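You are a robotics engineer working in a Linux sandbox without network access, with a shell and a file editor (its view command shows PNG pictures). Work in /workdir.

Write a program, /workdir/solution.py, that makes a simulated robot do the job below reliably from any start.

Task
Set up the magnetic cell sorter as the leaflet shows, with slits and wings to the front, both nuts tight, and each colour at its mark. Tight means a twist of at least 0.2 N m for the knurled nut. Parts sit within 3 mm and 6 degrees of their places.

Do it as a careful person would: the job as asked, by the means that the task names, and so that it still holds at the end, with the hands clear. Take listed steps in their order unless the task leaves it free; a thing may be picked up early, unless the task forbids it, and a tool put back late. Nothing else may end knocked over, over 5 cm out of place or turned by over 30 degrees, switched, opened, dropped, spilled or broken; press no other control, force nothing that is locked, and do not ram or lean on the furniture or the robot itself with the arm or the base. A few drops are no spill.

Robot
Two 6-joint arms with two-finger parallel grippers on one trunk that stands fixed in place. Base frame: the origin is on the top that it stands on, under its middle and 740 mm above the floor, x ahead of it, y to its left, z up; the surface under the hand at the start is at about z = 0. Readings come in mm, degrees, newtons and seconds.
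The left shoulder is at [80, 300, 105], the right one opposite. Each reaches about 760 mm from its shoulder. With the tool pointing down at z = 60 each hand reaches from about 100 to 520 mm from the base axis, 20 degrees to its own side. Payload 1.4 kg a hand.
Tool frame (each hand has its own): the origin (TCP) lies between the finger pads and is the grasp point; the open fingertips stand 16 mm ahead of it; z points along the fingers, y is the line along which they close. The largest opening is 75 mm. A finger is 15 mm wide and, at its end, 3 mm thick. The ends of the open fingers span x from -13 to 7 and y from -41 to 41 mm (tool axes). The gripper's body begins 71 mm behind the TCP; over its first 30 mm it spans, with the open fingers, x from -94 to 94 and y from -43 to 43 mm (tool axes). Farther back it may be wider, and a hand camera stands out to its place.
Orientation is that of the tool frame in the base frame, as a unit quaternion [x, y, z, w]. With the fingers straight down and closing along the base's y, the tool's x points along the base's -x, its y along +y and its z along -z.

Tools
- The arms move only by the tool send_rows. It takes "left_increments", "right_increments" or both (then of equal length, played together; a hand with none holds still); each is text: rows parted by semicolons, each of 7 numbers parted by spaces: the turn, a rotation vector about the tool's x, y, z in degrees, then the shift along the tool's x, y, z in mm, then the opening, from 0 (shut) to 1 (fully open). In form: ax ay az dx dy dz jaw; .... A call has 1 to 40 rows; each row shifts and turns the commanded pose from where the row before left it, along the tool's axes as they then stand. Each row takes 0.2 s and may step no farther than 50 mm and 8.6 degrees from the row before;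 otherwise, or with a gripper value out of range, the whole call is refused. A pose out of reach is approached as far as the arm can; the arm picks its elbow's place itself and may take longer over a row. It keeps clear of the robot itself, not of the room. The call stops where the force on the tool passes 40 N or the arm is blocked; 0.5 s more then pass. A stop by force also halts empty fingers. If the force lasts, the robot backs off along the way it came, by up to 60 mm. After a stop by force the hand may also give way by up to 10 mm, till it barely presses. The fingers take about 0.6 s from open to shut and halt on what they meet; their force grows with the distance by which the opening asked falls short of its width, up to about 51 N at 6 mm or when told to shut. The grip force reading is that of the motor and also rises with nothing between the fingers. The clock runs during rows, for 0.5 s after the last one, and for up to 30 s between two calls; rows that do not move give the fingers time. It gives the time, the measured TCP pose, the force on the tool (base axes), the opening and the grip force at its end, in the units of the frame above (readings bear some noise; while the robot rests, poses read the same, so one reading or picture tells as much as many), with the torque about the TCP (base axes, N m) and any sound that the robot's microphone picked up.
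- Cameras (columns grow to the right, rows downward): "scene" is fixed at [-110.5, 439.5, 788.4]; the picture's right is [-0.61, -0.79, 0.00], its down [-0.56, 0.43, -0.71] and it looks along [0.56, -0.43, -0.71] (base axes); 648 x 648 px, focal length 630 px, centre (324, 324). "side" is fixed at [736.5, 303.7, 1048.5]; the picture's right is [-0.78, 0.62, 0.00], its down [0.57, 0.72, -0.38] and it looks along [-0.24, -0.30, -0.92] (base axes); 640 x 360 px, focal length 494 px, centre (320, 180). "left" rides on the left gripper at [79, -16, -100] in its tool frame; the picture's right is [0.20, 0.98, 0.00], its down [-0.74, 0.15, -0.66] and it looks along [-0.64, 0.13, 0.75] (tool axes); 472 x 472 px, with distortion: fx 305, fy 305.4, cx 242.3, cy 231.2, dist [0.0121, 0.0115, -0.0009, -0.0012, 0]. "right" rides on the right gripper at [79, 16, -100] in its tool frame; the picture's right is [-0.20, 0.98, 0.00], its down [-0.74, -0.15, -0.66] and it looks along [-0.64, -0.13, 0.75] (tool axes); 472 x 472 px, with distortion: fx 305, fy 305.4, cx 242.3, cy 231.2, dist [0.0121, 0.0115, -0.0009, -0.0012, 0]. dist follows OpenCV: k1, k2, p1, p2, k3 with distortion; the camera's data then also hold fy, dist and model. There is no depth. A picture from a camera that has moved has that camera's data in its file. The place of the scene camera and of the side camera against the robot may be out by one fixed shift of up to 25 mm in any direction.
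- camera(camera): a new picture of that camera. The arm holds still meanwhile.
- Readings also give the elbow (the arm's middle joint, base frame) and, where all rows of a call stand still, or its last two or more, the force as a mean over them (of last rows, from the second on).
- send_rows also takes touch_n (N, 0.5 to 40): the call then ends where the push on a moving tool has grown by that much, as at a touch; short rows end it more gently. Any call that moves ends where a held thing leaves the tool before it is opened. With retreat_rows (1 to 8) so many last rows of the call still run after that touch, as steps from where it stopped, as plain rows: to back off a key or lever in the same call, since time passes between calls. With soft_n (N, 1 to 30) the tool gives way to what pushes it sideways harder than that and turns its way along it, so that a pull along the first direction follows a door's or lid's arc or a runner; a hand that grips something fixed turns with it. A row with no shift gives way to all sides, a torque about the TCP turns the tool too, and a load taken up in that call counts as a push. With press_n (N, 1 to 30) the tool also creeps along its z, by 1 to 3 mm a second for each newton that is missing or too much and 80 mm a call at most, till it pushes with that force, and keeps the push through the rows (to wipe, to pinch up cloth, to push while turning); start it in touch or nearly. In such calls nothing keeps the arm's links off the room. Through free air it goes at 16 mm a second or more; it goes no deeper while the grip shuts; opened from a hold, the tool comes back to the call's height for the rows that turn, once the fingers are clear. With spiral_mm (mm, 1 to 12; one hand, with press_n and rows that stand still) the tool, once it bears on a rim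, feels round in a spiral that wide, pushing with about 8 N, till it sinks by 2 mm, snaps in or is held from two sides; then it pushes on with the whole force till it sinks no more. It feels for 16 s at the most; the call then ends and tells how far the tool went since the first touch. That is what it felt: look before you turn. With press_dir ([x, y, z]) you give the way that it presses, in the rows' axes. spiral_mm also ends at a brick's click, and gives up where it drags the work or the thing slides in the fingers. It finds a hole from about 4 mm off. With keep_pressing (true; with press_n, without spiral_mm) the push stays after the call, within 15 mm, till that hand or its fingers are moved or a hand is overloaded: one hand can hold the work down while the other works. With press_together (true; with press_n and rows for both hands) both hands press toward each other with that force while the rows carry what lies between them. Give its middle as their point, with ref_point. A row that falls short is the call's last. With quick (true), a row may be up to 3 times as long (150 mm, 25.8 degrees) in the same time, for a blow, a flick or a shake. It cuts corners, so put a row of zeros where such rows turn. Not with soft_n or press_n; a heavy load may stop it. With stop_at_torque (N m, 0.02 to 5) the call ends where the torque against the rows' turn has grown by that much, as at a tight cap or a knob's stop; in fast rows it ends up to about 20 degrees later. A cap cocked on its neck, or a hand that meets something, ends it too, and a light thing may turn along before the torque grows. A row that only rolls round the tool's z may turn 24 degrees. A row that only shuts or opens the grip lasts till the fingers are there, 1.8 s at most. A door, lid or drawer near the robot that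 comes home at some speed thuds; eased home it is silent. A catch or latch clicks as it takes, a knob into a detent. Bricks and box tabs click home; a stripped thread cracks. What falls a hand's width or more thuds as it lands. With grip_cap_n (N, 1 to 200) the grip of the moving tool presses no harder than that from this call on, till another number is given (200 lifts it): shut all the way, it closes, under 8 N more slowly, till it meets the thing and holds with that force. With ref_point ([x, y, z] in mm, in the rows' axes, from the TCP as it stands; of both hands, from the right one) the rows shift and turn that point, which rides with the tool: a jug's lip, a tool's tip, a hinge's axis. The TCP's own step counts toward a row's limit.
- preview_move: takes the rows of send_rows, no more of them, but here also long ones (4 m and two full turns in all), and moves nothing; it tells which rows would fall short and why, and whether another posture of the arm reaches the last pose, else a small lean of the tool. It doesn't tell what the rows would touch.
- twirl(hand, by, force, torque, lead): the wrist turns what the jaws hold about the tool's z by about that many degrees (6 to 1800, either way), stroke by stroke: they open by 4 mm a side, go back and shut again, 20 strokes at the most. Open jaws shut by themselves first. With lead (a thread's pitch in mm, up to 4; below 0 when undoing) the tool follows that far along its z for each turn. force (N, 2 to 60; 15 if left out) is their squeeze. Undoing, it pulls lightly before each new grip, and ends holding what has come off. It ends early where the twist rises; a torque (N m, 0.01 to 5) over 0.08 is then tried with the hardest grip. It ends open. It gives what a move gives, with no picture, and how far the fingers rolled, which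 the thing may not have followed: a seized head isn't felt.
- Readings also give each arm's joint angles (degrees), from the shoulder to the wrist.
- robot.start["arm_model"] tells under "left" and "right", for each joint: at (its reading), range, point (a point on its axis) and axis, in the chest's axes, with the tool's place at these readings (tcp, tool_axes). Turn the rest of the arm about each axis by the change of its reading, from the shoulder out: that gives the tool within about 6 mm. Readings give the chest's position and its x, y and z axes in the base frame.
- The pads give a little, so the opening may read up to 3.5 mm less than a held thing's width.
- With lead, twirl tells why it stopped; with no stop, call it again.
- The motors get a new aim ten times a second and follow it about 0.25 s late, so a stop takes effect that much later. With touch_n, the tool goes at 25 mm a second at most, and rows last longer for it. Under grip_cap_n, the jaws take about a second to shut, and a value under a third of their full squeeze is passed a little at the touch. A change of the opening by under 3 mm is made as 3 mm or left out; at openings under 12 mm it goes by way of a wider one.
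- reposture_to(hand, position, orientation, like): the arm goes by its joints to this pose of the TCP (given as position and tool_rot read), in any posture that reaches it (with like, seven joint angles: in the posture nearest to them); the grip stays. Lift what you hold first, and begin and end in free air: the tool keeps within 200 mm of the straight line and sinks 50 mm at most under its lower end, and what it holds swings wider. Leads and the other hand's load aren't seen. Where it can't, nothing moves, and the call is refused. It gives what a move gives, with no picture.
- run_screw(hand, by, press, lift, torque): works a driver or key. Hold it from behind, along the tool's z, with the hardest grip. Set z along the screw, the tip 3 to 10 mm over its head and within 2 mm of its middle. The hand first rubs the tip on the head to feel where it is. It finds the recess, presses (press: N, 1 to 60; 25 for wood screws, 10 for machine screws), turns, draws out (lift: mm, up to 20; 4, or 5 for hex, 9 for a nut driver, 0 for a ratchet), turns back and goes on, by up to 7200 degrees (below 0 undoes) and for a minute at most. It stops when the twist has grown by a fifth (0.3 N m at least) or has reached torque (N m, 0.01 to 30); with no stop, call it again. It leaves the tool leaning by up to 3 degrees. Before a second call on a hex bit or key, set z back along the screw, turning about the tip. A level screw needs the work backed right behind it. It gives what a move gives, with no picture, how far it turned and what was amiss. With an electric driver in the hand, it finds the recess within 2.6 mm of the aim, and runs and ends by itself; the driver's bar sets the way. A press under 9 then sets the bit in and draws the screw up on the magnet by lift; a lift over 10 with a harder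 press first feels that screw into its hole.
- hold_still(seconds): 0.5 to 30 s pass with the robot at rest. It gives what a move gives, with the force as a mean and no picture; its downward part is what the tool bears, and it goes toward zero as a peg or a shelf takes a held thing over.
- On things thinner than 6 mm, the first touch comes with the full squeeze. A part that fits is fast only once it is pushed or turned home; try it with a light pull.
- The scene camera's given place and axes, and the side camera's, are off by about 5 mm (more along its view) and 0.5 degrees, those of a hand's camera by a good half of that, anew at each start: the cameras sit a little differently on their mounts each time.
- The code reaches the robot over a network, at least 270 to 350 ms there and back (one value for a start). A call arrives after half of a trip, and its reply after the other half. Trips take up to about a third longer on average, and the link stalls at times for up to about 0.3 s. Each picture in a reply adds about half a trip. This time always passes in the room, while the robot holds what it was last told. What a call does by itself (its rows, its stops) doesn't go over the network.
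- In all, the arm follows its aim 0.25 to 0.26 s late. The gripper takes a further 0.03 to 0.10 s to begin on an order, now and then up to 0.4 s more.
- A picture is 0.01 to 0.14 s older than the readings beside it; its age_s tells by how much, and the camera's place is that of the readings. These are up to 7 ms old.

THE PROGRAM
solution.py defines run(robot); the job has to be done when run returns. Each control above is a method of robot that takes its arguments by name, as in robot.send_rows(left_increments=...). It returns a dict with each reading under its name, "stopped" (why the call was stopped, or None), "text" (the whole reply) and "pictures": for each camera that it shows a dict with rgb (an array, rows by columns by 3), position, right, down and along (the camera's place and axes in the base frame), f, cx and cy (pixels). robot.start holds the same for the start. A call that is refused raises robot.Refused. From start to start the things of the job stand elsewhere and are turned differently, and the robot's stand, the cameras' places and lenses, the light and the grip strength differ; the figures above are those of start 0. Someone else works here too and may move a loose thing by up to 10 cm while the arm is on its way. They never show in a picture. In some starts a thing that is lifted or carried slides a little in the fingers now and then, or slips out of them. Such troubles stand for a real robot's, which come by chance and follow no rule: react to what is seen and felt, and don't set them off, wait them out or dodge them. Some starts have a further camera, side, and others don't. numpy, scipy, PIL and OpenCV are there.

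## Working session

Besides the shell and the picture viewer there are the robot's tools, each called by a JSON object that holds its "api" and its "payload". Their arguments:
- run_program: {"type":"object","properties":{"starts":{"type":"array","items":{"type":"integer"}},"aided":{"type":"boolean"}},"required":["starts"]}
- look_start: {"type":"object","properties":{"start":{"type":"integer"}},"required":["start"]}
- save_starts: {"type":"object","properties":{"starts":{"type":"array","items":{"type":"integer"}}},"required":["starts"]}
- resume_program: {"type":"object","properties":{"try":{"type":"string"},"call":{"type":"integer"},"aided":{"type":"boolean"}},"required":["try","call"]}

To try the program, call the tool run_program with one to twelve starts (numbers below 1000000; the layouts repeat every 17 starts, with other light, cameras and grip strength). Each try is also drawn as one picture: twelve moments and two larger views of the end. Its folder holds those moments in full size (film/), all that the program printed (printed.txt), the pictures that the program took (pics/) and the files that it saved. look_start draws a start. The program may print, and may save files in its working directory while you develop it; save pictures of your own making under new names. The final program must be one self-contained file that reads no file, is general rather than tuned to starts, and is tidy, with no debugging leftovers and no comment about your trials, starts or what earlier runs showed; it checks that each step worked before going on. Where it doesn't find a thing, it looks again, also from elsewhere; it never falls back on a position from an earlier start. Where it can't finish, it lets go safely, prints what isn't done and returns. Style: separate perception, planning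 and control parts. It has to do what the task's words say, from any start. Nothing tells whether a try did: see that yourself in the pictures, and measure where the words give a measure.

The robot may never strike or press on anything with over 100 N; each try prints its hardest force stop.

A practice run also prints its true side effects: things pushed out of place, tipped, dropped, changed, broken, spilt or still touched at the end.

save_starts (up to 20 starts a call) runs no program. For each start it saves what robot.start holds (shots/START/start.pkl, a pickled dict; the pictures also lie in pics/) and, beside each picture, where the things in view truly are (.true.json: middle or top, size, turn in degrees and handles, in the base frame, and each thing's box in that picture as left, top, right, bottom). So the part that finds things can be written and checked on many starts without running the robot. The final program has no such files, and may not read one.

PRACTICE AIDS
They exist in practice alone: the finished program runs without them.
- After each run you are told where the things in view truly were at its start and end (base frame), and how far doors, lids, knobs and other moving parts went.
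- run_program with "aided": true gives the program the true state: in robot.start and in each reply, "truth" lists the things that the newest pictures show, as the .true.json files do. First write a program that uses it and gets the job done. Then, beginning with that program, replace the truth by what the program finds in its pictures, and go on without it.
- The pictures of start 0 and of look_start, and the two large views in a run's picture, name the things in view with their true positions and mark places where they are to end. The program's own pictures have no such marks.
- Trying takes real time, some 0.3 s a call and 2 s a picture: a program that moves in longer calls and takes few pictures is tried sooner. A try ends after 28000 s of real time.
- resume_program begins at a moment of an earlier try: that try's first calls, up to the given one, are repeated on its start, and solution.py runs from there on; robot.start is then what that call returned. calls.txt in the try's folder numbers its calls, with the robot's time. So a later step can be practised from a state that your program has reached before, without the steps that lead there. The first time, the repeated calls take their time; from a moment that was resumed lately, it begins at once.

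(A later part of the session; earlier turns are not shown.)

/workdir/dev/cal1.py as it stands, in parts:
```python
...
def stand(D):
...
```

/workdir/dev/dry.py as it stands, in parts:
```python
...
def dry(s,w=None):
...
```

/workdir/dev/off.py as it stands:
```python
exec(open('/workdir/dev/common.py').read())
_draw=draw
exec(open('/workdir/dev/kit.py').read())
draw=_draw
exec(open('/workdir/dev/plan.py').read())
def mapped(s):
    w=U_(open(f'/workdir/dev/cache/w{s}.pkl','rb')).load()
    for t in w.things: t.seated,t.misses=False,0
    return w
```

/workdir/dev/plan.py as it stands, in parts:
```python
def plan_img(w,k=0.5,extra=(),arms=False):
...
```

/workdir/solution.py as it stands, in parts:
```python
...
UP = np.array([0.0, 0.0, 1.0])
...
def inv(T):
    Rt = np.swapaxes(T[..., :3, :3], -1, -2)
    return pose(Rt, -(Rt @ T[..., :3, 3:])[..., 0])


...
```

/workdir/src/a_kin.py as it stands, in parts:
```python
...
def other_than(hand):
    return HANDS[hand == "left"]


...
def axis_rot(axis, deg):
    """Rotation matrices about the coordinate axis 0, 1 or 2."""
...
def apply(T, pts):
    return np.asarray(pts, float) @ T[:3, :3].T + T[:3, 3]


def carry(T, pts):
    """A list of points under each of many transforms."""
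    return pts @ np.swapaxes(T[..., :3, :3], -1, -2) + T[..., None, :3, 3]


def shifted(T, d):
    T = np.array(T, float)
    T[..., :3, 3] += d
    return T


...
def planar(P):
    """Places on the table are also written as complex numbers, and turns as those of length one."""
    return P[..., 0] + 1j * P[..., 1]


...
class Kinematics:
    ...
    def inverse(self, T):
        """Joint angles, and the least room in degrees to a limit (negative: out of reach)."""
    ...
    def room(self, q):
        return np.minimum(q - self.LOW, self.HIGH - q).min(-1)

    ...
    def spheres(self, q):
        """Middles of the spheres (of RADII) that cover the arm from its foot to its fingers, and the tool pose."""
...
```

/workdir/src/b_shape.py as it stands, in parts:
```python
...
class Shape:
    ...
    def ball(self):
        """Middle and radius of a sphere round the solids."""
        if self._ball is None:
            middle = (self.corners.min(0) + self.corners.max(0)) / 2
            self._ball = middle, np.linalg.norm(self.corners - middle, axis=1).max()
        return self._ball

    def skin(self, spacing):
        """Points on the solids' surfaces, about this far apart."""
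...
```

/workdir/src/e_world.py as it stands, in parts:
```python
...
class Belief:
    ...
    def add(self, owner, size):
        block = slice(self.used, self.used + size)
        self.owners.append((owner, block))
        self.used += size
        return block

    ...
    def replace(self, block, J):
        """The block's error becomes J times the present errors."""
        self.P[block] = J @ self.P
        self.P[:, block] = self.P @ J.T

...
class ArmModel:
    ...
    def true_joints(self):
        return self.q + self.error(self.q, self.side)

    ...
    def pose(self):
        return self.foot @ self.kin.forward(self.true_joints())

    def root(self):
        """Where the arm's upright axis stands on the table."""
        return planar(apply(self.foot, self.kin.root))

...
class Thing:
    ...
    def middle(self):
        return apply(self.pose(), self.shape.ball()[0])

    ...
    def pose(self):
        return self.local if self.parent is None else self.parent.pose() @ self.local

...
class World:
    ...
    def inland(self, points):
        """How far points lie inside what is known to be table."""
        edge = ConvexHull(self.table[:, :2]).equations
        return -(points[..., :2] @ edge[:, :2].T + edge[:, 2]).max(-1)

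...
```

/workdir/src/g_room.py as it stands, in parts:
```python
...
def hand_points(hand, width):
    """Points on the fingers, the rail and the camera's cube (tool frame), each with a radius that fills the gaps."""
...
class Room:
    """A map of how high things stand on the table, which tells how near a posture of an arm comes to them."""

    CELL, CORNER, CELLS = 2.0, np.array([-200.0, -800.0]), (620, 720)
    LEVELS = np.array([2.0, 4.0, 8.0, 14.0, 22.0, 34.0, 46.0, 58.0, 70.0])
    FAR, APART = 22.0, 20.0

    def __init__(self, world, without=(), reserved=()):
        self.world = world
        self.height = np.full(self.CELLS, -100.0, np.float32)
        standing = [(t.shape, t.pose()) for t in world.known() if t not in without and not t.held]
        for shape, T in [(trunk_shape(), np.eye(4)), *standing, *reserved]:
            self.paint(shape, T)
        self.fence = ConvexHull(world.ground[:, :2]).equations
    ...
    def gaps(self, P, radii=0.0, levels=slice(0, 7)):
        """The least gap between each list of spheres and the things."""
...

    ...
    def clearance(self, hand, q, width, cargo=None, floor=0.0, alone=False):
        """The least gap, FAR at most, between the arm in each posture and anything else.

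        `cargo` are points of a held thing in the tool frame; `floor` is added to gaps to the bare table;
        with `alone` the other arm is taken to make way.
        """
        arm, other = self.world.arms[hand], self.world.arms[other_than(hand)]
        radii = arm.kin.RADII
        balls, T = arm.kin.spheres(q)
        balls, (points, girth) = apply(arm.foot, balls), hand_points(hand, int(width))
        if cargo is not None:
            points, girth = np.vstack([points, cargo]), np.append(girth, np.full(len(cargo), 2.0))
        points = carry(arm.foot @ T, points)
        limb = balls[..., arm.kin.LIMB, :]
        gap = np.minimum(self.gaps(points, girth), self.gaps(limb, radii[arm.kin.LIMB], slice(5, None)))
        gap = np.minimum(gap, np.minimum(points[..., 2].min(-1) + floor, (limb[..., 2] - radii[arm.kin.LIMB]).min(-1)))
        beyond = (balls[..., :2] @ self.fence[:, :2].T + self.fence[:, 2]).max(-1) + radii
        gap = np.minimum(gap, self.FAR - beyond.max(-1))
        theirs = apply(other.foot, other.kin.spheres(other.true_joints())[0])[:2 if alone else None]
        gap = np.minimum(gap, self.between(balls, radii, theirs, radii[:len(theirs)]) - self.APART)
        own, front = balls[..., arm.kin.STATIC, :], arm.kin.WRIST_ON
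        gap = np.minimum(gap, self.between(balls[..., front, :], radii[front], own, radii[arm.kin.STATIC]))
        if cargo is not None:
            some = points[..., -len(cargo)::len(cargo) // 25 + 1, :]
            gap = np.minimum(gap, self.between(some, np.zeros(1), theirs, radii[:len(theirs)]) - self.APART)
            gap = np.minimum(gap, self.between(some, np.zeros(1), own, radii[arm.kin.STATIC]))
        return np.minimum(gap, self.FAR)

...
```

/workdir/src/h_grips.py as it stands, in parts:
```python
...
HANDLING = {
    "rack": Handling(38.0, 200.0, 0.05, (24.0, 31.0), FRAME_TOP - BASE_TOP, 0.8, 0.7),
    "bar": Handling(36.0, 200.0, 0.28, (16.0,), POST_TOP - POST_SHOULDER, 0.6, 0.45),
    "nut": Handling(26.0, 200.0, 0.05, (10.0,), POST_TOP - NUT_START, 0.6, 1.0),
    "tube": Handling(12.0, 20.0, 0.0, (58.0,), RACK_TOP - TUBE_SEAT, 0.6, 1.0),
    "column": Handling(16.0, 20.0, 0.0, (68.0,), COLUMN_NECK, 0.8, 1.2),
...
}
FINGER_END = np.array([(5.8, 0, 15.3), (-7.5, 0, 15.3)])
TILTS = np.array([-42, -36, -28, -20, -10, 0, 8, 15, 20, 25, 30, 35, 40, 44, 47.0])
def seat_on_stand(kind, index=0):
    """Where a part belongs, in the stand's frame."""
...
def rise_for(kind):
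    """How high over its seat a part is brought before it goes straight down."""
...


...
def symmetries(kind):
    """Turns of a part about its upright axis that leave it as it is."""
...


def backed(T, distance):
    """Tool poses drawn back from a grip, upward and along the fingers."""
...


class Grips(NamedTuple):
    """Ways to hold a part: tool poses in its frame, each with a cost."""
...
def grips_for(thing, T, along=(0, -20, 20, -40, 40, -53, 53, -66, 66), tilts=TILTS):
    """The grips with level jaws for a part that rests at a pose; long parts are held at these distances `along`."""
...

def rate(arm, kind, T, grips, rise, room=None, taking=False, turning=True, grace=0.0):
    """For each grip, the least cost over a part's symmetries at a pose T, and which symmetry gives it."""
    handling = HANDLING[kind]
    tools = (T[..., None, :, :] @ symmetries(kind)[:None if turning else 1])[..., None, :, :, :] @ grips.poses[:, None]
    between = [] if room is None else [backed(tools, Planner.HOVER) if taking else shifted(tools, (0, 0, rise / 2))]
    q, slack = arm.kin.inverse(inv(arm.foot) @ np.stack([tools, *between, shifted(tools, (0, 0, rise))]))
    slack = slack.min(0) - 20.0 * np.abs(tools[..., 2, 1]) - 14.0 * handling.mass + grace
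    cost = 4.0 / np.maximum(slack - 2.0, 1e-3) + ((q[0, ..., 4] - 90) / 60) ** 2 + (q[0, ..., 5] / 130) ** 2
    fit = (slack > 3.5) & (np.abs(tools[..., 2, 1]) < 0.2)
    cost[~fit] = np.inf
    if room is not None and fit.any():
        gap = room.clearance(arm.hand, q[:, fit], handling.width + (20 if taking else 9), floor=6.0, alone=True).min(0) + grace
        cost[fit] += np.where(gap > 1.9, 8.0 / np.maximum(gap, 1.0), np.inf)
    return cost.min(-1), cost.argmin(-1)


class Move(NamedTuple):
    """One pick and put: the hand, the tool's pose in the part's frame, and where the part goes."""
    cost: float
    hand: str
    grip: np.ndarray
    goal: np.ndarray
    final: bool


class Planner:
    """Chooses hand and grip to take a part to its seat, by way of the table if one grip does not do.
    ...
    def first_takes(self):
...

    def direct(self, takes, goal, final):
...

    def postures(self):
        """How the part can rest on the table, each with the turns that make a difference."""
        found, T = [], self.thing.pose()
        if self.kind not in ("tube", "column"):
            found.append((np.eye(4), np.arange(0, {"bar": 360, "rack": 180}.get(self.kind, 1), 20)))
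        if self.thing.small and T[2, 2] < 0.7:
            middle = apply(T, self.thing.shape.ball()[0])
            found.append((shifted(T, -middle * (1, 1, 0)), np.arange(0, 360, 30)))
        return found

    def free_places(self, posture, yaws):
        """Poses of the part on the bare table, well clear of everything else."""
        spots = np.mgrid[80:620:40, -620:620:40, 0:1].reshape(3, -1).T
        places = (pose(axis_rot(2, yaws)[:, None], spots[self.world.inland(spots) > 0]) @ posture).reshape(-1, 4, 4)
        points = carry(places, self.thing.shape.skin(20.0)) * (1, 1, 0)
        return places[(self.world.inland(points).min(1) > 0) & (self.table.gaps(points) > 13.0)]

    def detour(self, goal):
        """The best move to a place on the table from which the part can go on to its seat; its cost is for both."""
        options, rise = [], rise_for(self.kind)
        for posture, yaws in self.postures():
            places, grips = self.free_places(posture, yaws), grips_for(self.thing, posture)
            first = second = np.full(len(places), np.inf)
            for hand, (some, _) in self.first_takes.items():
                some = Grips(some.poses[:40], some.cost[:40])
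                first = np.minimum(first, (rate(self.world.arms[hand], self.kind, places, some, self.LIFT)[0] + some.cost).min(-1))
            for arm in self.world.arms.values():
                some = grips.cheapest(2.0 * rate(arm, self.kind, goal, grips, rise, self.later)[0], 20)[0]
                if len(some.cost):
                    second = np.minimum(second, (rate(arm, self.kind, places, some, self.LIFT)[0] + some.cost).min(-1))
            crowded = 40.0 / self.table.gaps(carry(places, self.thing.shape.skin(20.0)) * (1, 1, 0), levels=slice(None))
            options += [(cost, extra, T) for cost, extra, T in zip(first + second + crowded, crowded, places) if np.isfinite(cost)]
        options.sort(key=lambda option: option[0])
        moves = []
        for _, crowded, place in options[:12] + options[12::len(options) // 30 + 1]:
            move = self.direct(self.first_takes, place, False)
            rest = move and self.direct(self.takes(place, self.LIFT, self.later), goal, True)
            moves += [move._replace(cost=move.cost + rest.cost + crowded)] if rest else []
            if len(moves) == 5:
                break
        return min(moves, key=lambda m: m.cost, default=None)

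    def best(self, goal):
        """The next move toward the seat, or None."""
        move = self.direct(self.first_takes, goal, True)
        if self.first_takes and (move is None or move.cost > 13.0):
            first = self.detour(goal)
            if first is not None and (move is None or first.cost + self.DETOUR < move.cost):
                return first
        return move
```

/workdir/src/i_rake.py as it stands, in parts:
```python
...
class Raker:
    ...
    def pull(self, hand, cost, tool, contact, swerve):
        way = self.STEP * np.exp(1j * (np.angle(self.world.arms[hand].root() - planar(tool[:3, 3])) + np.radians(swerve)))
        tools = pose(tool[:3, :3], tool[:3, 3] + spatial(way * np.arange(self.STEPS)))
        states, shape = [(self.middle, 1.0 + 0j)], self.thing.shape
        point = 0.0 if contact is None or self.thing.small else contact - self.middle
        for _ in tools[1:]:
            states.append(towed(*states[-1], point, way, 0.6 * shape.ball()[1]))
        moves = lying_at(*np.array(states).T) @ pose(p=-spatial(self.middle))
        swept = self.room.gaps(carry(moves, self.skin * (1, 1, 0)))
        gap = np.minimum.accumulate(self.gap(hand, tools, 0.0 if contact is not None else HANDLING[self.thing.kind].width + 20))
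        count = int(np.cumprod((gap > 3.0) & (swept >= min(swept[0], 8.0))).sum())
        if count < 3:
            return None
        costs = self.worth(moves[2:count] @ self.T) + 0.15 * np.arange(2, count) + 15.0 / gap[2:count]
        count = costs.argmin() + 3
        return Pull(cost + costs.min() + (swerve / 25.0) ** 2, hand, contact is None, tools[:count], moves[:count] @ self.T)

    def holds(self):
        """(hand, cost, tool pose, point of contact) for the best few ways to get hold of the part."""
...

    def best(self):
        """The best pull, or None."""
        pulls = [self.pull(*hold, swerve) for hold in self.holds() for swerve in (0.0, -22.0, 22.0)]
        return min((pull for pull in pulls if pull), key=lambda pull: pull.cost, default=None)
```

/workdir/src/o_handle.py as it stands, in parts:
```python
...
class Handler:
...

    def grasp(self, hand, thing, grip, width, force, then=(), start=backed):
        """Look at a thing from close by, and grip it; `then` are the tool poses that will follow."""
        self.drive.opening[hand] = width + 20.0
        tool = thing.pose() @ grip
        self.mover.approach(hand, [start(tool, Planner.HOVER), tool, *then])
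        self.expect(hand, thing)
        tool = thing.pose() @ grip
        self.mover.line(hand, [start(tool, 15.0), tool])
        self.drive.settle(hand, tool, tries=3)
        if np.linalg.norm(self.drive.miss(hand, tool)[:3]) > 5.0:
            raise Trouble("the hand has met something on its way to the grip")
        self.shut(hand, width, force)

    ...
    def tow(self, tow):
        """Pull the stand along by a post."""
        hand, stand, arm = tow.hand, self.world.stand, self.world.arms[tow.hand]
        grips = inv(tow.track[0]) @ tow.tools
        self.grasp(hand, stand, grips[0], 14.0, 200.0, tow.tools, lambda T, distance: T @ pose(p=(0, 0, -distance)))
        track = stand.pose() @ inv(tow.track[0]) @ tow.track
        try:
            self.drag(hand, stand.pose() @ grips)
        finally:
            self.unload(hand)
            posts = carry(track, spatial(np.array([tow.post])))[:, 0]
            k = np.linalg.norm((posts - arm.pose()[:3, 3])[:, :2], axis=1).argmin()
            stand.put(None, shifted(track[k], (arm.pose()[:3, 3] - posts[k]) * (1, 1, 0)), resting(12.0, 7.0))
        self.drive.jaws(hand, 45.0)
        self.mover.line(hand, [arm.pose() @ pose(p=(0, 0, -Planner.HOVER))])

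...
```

```bash
cd /workdir; cat > /tmp/sub.py <<'EOF'
def sub(f,a,b,n=1):
    p='/workdir/src/'+f;s=open(p).read();assert s.count(a)>=1,(f,a);open(p,'w').write(s.replace(a,b) if n==0 else s.replace(a,b,n))
def cut(f,a,b,new):
    """replace from the start of a up to the start of b (None: end of file)"""
    p='/workdir/src/'+f;s=open(p).read();i=s.index(a);j=len(s) if b is None else s.index(b,i+1);open(p,'w').write(s[:i]+new+s[j:])
EOF
cp /tmp/sub.py dev/sub.py; python - <<'EOF'
exec(open('/workdir/dev/sub.py').read())
cut('h_grips.py','def rate(','class Move(','''def rate(arm, kind, T, grips, rise, room=None, taking=False, turning=True, grace=0.0):
    """For each grip, the least cost over a part's symmetries at poses T, and which symmetry gives it."""
    handling = HANDLING[kind]
    turned = symmetries(kind)[:None if turning else 1] @ grips.poses[:, None]
    upward = np.einsum("...i,gsij->...gsj", T[..., 2, :3], turned[..., :3, 1:3])
    level = np.nonzero((np.abs(upward[..., 0]) < 0.2) & (upward[..., 1] < 0.0))
    tools = T[level[:-2]] @ turned[level[-2:]]
    between = [] if room is None else [backed(tools, Planner.HOVER) if taking else shifted(tools, (0, 0, rise / 2))]
    q, slack = arm.kin.inverse(inv(arm.foot) @ np.stack([tools, *between, shifted(tools, (0, 0, rise))]))
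    slack = slack.min(0) - 20.0 * np.abs(tools[:, 2, 1]) - 14.0 * handling.mass + grace
    fit = slack > 3.5
    cost = np.where(fit, 4.0 / np.maximum(slack - 2.0, 1e-3) + ((q[0, :, 4] - 90) / 60) ** 2 + (q[0, :, 5] / 130) ** 2, np.inf)
    if room is not None and fit.any():
        opening = handling.width + (SPARE if taking else 9.0)
        gap = room.clearance(arm.hand, q[:, fit], opening, floor=6.0, alone=True).min(0) + grace
        cost[fit] += np.where(gap > 1.9, 8.0 / np.maximum(gap, 1.0), np.inf)
    costs = np.full(upward.shape[:-1], np.inf)
    costs[level] = cost
    return costs.min(-1), costs.argmin(-1)


''')
sub('h_grips.py','FINGER_END =','SPARE = 15.0        # how much wider than a part the fingers open to take it\nFINGER_END =')
cut('h_grips.py','    def postures(self):','    def best(self, goal):','''    def postures(self):
        """How the part can rest on the table, each with the turns that make a difference."""
        found, T = [], self.thing.pose()
        if self.kind not in ("tube", "column"):
            found.append((np.eye(4), np.arange(0, {"bar": 360, "rack": 180}.get(self.kind, 1), 20)))
        if self.thing.small and T[2, 2] < 0.7:
            lying = T if T[2, 2] > -0.7 else pose(axis_rot(1, 90.0), self.thing.shape.drums[0][4] * UP)
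            found.append((shifted(lying, -apply(lying, self.thing.shape.ball()[0]) * (1, 1, 0)), np.arange(0, 360, 30)))
        return found

    def free_places(self, posture, yaws):
        """Poses of the part on the bare table, well clear of everything else, each with a cost for crowding."""
        spots = np.mgrid[80:620:30, -620:620:30, 0:1].reshape(3, -1).T
        reach = np.min([np.abs(planar(spots) - arm.root()) for arm in self.world.arms.values()], 0)
        spots = spots[(self.world.inland(spots) > 0) & (reach < 600.0)]
        places = (pose(axis_rot(2, yaws)[:, None], spots) @ posture).reshape(-1, 4, 4)
        points = carry(places, self.thing.shape.skin(20.0)) * (1, 1, 0)
        free = np.flatnonzero((self.world.inland(points).min(1) > 0) & (self.table.gaps(points) > 13.0))
        free = np.random.default_rng(0).permutation(free)[:450]
        return places[free], 40.0 / self.table.gaps(points[free], levels=slice(None))

    def detour(self, goal):
        """The first move of the cheapest way to the seat over places on the table; its cost is for the whole way.

        The room round a place is only checked once a way leads over it.
        """
        postures = self.postures()
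        if not postures:
            return None
        places, crowded = (np.concatenate(some) for some in zip(*(self.free_places(*p) for p in postures)))
        grips = Grips(*(np.concatenate(some) for some in zip(*(grips_for(self.thing, T) for T, _ in postures))))

        def costs(T, rise, room=None, taking=False):
            return np.concatenate([rate(arm, self.kind, T, grips, rise, room, taking)[0] + grips.cost / 2
                                   for arm in self.world.arms.values()], -1)

        end = 2.0 * costs(goal, rise_for(self.kind), self.later)
        if not len(places) or not np.isfinite(end).any():
            return None
        first = np.min([(rate(self.world.arms[hand], self.kind, places, Grips(some.poses[:60], None), self.LIFT)[0]
                         + some.cost[:60]).min(-1) for hand, (some, _) in self.first_takes.items()], 0)
        take = np.concatenate([costs(some, self.LIFT) for some in np.array_split(places, len(places) // 100 + 1)]) + 1.5
        put, checked, moves = take.copy(), set(), {}
        for _ in range(45):
            to_go, onward = end, np.full(len(end), -1)
            for _ in range(3):
                value = (take + to_go).min(1) + crowded + self.DETOUR
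                via = put + value[:, None]
                onward = np.where(via.min(0) < to_go, via.argmin(0), onward)
                to_go = np.minimum(to_go, via.min(0))
            way = [(first + 1.5 * ~np.isin(np.arange(len(places)), list(moves)) + value).argmin()]
            if not np.isfinite(first[way[0]] + value[way[0]]):
                return None
            while len(way) < 4 and onward[(take[way[-1]] + to_go).argmin()] >= 0:
                way.append(onward[(take[way[-1]] + to_go).argmin()])
            if way[0] not in moves:
                moves[way[0]] = self.direct(self.first_takes, places[way[0]], False)
                first[way[0]] = moves[way[0]].cost if moves[way[0]] else np.inf
            elif checked.issuperset(way):
                return moves[way[0]]._replace(cost=first[way[0]] + value[way[0]])
            for k in set(way) - checked if moves[way[0]] else ():
                take[k], put[k] = costs(places[k], self.LIFT, self.later, True), costs(places[k], self.LIFT, self.table)
                checked.add(k)
        return None

''')
sub('h_grips.py','first.cost + self.DETOUR < move.cost','first.cost < move.cost')
sub('o_handle.py','self.drive.opening[hand] = width + 20.0','self.drive.opening[hand] = width + spare')
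sub('o_handle.py','then=(), start=backed):','then=(), start=backed, spare=SPARE):')
sub('o_handle.py','T @ pose(p=(0, 0, -distance)))','T @ pose(p=(0, 0, -distance)), 26.0)')
sub('i_rake.py','.width + 20))','.width + SPARE))')
cut('i_rake.py','    def best(self):',None,'''    def frees(self, pull):
        """Whether the part can be taken after a pull, or has at least come in from afar."""
        T, arms = pull.track[-1], self.world.arms.values()
        return (min(abs(self.middle - arm.root()) for arm in arms) > 600.0
                or any(np.isfinite(rate(arm, self.thing.kind, T, grips_for(self.thing, T), Planner.LIFT, self.room, True)[0]).any()
                       for arm in arms))

    def best(self):
        """The best pull, or None."""
        pulls = [self.pull(*hold, swerve) for hold in self.holds() for swerve in (0.0, -22.0, 22.0)]
        return next(filter(self.frees, sorted(filter(None, pulls), key=lambda pull: pull.cost)), None)
''')
sub('g_room.py','FAR, APART = 22.0, 20.0','FAR, APART = 22.0, np.repeat([6.0, 20.0], [2, 20])')
sub('g_room.py','''        gap = np.minimum(gap, self.between(balls, radii, theirs, radii[:len(theirs)]) - self.APART)''','''        wide = (radii + self.APART)[:len(theirs)]
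        gap = np.minimum(gap, self.between(balls, radii, theirs, wide))''')
sub('g_room.py','theirs, radii[:len(theirs)]) - self.APART)','theirs, wide))')
EOF
OMP_NUM_THREADS=1 timeout 500 python dev/dry.py 0 2>&1 | tail -70
```

```text
Setting the green strainer aside.
    left [ 380. -110.] tilt 20
Setting the green strainer aside.
    right [260. 250.] tilt 35
Setting the green strainer aside.
    left [ 380. -110.] tilt 20
Setting the green strainer aside.
    right [260. 250.] tilt 35
Setting the green strainer aside.
    left [ 380. -110.] tilt 20
Setting the green strainer aside.
    right [260. 250.] tilt 35
Setting the green strainer aside.
    left [ 380. -110.] tilt 20
Setting the green strainer aside.
    right [260. 250.] tilt 35
Setting the green strainer aside.
    left [ 380. -110.] tilt 20
Setting the green strainer aside.
    right [260. 250.] tilt 35
Setting the green strainer aside.
    left [ 380. -110.] tilt 20
Setting the green strainer aside.
    right [260. 250.] tilt 35
Setting the green strainer aside.
    left [ 380. -110.] tilt 20
Setting the green strainer aside.
    right [260. 250.] tilt 35
Setting the green strainer aside.
    left [ 380. -110.] tilt 20
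Setting the green strainer aside.
    right [260. 250.] tilt 35
Setting the green strainer aside.
    left [ 380. -110.] tilt 20
Setting the green strainer aside.
    right [260. 250.] tilt 35
Setting the green strainer aside.
    left [ 380. -110.] tilt 20
Setting the green strainer aside.
    right [260. 250.] tilt 35
Setting the green strainer aside.
    left [ 380. -110.] tilt 20
Setting the green strainer aside.
    right [260. 250.] tilt 35
Setting the green strainer aside.
    left [ 380. -110.] tilt 20
Setting the green strainer aside.
    right [260. 250.] tilt 35
Setting the green strainer aside.
    left [ 380. -110.] tilt 20
Setting the green strainer aside.
    right [260. 250.] tilt 35
Setting the green strainer aside.
    left [ 380. -110.] tilt 20
Setting the green strainer aside.
    right [260. 250.] tilt 35
Setting the green strainer aside.
    left [ 380. -110.] tilt 20
Setting the green strainer aside.
    right [260. 250.] tilt 35
Setting the green strainer aside.
    left [ 380. -110.] tilt 20
Setting the green strainer aside.
    right [260. 250.] tilt 35
Setting the green strainer aside.
    left [ 380. -110.] tilt 20
Setting the green strainer aside.
    right [260. 250.] tilt 35
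Not done: column 4, column 3, column 2, column 1, strainer 4, strainer 3, strainer 2, strainer 1.
== layout 0 robot time 4807 cpu 246
```

```bash
cd /workdir; cat > /tmp/b.py <<'EOF'
import sys;sys.argv=['x']
__name__='m'
exec(open('/workdir/dev/dry.py').read())
w=mapped(0)
Job.MOST_STEPS=27
ims=dry(0,w);ims.append(plan_img(w));cv2.imwrite('/tmp/d.png',np.hstack(ims[1:]))
for c in w.columns:
  p=Planner(w,c);print({h:(len(g[0].cost),g[0].cost.min().round(1),np.unique((np.angle(planar(g[0].poses[:,:3,1]),deg=True)-90).round())) for h,g in p.first_takes.items()})
G=grips_for(c,np.eye(4))
for i in range(4):
  goal=w.stand.pose()@seat_on_stand('column',i)
  for h,a in w.arms.items():
    for room in (p.later,None):
      r=rate(a,'column',goal,G,57,room)[0];k=np.isfinite(r);print(i,h,np.unique((np.angle(planar(G.poses[k,:3,1]),deg=True)-90).round()))
EOF
OMP_NUM_THREADS=1 python /tmp/b.py 2>&1 | tail -70 | cut -c1-200
```

```text
Drawing the rack nearer.
Drawing the nut nearer.
Taking the rack.
    left [598. 114.] tilt 30
Taking the yellow tube.
    left [219. 103.] tilt 35
Taking the blue tube.
    left [131. 116.] tilt 25
Taking the orange tube.
    left [262.  97.] tilt 30
Taking the green tube.
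    left [175. 109.] tilt 8
Drawing the bar nearer.
Setting the orange strainer aside.
    left [ 452. -106.] tilt 40
Drawing the bar nearer.
Laying the bar down for another grip.
    right [494. -65.] tilt 25
Taking the bar.
    left [ 380. -230.] tilt 40
Taking the nut.
    right [ 627. -101.] tilt 40
Tightening the nut.
   stroke left 120.0 tilt 44
Laying the nut down for another grip.
    right [ 672. -133.] tilt 47
Taking the nut.
    left [440. -80.] tilt 30
Tightening the nut.
   stroke left 136.0 tilt 35
Setting the blue strainer aside.
    left [344. -89.] tilt 35
Not done: column 4, column 3, column 2, column 1, strainer 4, strainer 3, strainer 2, strainer 1.
== layout 0 robot time 777 cpu 16
{}
{'left': (1, np.float64(4.3), array([-180.]))}
{}
{'left': (1, np.float64(4.5), array([-0.]))}
0 left [-255. -180.  -75.  -60.    0.   15.   30.   45.   60.   75.   90.]
0 left [-255. -180.  -75.  -60.    0.   15.   30.   45.   60.   75.   90.]
0 right []
0 right []
1 left [-255. -195.  -75.    0.   15.   30.   45.   60.   75.   90.]
1 left [-255. -195.  -75.    0.   15.   30.   45.   60.   75.   90.]
1 right []
1 right []
2 left [-255. -195.  -75.  -15.    0.   15.   30.   45.   60.   75.   90.]
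2 left [-255. -195.  -75.  -15.    0.   15.   30.   45.   60.   75.   90.]
2 right [-255. -240. -225.]
2 right [-255. -240. -225.]
3 left [-195.  -75.  -15.    0.   15.   30.   45.   60.   75.   90.]
3 left [-195.  -75.  -15.    0.   15.   30.   45.   60.   75.   90.]
3 right [-255. -240. -225. -210.   90.]
3 right [-255. -240. -225. -210.   90.]
```

```bash
cd /workdir; cat >> dev/off.py <<'EOF'
def why(w,R,h,q,width):
    a=w.arms[h];balls,TT=a.kin.spheres(q);balls=apply(a.foot,balls);pts,gi=hand_points(h,int(width));P=carry(a.foot@TT,pts);r=a.kin.RADII;o=w.arms[other_than(h)];th=apply(o.foot,o.kin.spheres(o.true_joints())[0])[:2]
    g=R.gaps(P[...,None,:],gi[:,None]);k=np.unravel_index(g.argmin(),g.shape)
    return 'hand %.1f at %s/%s limb %.1f floor %.1f other %.1f own %.1f fence %.1f'%(g.min(),pts[k[-1]].round(),P[k].round(),R.gaps(balls[...,2:17,:],r[2:17],slice(5,None)).min(),P[...,2].min(),R.between(balls,r,th,r[:2]).min(),R.between(balls[...,13:,:],r[13:],balls[...,:6,:],r[:6]).min(),22-((balls[...,:2]@R.fence[:,:2].T+R.fence[:,2]).max(-1)+r).max())
EOF
cat > /tmp/b.py <<'EOF'
exec(open('/workdir/dev/off.py').read())
w=mapped(0);R=Room(w)
for c in w.columns:
  p=Planner(w,c);print(c.middle(),{h:(len(g[0].cost),g[0].cost.min().round(1),np.unique((np.angle(planar(g[0].poses[:,:3,1]),deg=True)-90).round())) for h,g in p.first_takes.items()})
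c=w.columns[1];g=grips_for(c,c.pose());a=w.arms['left'];n=0
for G in g.poses:
    T=c.pose()@G;q,sl=a.kin.inverse(inv(a.foot)@np.array([T,backed(T,55),shifted(T,54*UP)]))
    tilt=np.degrees(np.arccos(-T[2,2]))
    if sl.min()>3.5 and abs(tilt-25)<1: print((np.angle(planar(G[:3,1]),deg=True)-90).round(),q[0].round(),why(w,R,'left',q,31))
EOF
OMP_NUM_THREADS=1 python /tmp/b.py 2>&1 | tail -70 | cut -c1-200
```

```text
/tmp/b.py:8: RuntimeWarning: invalid value encountered in arccos
  tilt=np.degrees(np.arccos(-T[2,2]))
[251.85  35.71  54.16] {}
[209.71  23.07  54.2 ] {'left': (1, np.float64(4.3), array([-180.]))}
[167.56  10.42  54.24] {}
[125.42  -2.22  54.28] {'left': (1, np.float64(4.5), array([-0.]))}
15.0 [ 57.  11. 102.  67.  64. -92.] hand -1.0 at [ -8. -16. -18.]/[205.  33.  99.] limb 20.0 floor 63.3 other 224.8 own 152.1 fence 93.9
30.0 [ 57.   8. 107.  60.  65. -75.] hand -1.0 at [ -8. -16. -18.]/[202.  31.  99.] limb 20.0 floor 63.3 other 231.8 own 164.5 fence 93.9
45.0 [ 58.   4. 111.  52.  68. -58.] hand -1.0 at [ -8.  16. -18.]/[226.  13.  99.] limb 20.0 floor 63.3 other 239.8 own 158.4 fence 94.1
60.0 [ 59.   1. 114.  46.  72. -42.] hand -1.0 at [-22. -23. -12.]/[186.  11. 100.] limb 20.0 floor 63.3 other 238.2 own 129.9 fence 94.4
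75.0 [ 60.  -1. 117.  42.  78. -26.] hand -1.0 at [ -8. -16. -18.]/[195.  20.  99.] limb 20.0 floor 63.3 other 230.4 own 108.9 fence 82.9
-270.0 [ 62.  -2. 118.  40.  85. -10.] hand -1.0 at [ -8. -16. -18.]/[195.  16.  99.] limb 20.0 floor 63.3 other 223.6 own 99.7 fence 76.1
-255.0 [ 63.  -2. 118.  39.  92.   5.] hand -1.0 at [ -8. -16. -18.]/[196.  12.  99.] limb 20.0 floor 63.3 other 218.4 own 104.6 fence 74.8
-240.0 [ 65.  -1. 117.  41.  98.  20.] hand -1.0 at [ -8.  16. -18.]/[220.  31.  99.] limb 20.0 floor 63.3 other 215.2 own 122.3 fence 79.3
-225.0 [ 66.   0. 115.  45. 105.  36.] hand -1.0 at [ -8. -16. -18.]/[201.   5.  99.] limb 20.0 floor 63.3 other 214.4 own 148.9 fence 89.3
-210.0 [ 67.   3. 112.  50. 109.  52.] hand -1.0 at [ -8. -16. -18.]/[205.   3.  99.] limb 20.0 floor 63.3 other 215.9 own 180.2 fence 94.8
-195.0 [ 68.   6. 108.  57. 113.  68.] hand -1.0 at [ -8. -16. -18.]/[209.   2.  99.] limb 20.0 floor 63.3 other 219.7 own 170.1 fence 94.6
-180.0 [ 69.  10. 104.  64. 114.  85.] hand -1.0 at [ -8. -16. -18.]/[213.   2.  99.] limb 20.0 floor 63.3 other 191.9 own 157.2 fence 94.5
```

```bash
cd /workdir && wc -l src/*.py dev/*.py
```

```text
   218 src/a_kin.py
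   161 src/b_shape.py
   158 src/c_parts.py
   114 src/d_picture.py
   492 src/e_world.py
   400 src/f_find.py
   174 src/g_room.py
   230 src/h_grips.py
   116 src/i_rake.py
   274 src/j_stand.py
    62 src/k_vantage.py
   161 src/m_drive.py
   179 src/n_move.py
   286 src/o_handle.py
   270 src/p_job.py
     7 dev/cache.py
    40 dev/cal1.py
    75 dev/cal2.py
    57 dev/cal_common.py
    22 dev/col.py
    79 dev/common.py
    38 dev/devlib.py
    48 dev/dims.py
    48 dev/dry.py
    34 dev/e1.py
    38 dev/e2.py
    25 dev/e3.py
    37 dev/e4.py
    22 dev/e5.py
    22 dev/err1.py
    36 dev/err2.py
    46 dev/fing.py
    18 dev/fitkin.py
     9 dev/fr1.py
   112 dev/kit.py
    24 dev/kp.py
    29 dev/layouts.py
    24 dev/m1.py
    24 dev/m2.py
    13 dev/mont.py
    13 dev/off.py
    16 dev/plan.py
    12 dev/prior.py
     5 dev/sub.py
     6 dev/sv.py
    17 dev/t1.py
     7 dev/t2.py
    18 dev/t_kin.py
     4 dev/tri.py
    22 dev/x1.py
    14 dev/x10.py
    12 dev/x2.py
    15 dev/x3.py
     9 dev/x4.py
    12 dev/x5.py
    14 dev/x6.py
    14 dev/x7.py
    18 dev/x8.py
    14 dev/x9.py
    12 dev/zoom.py
  4476 total
```

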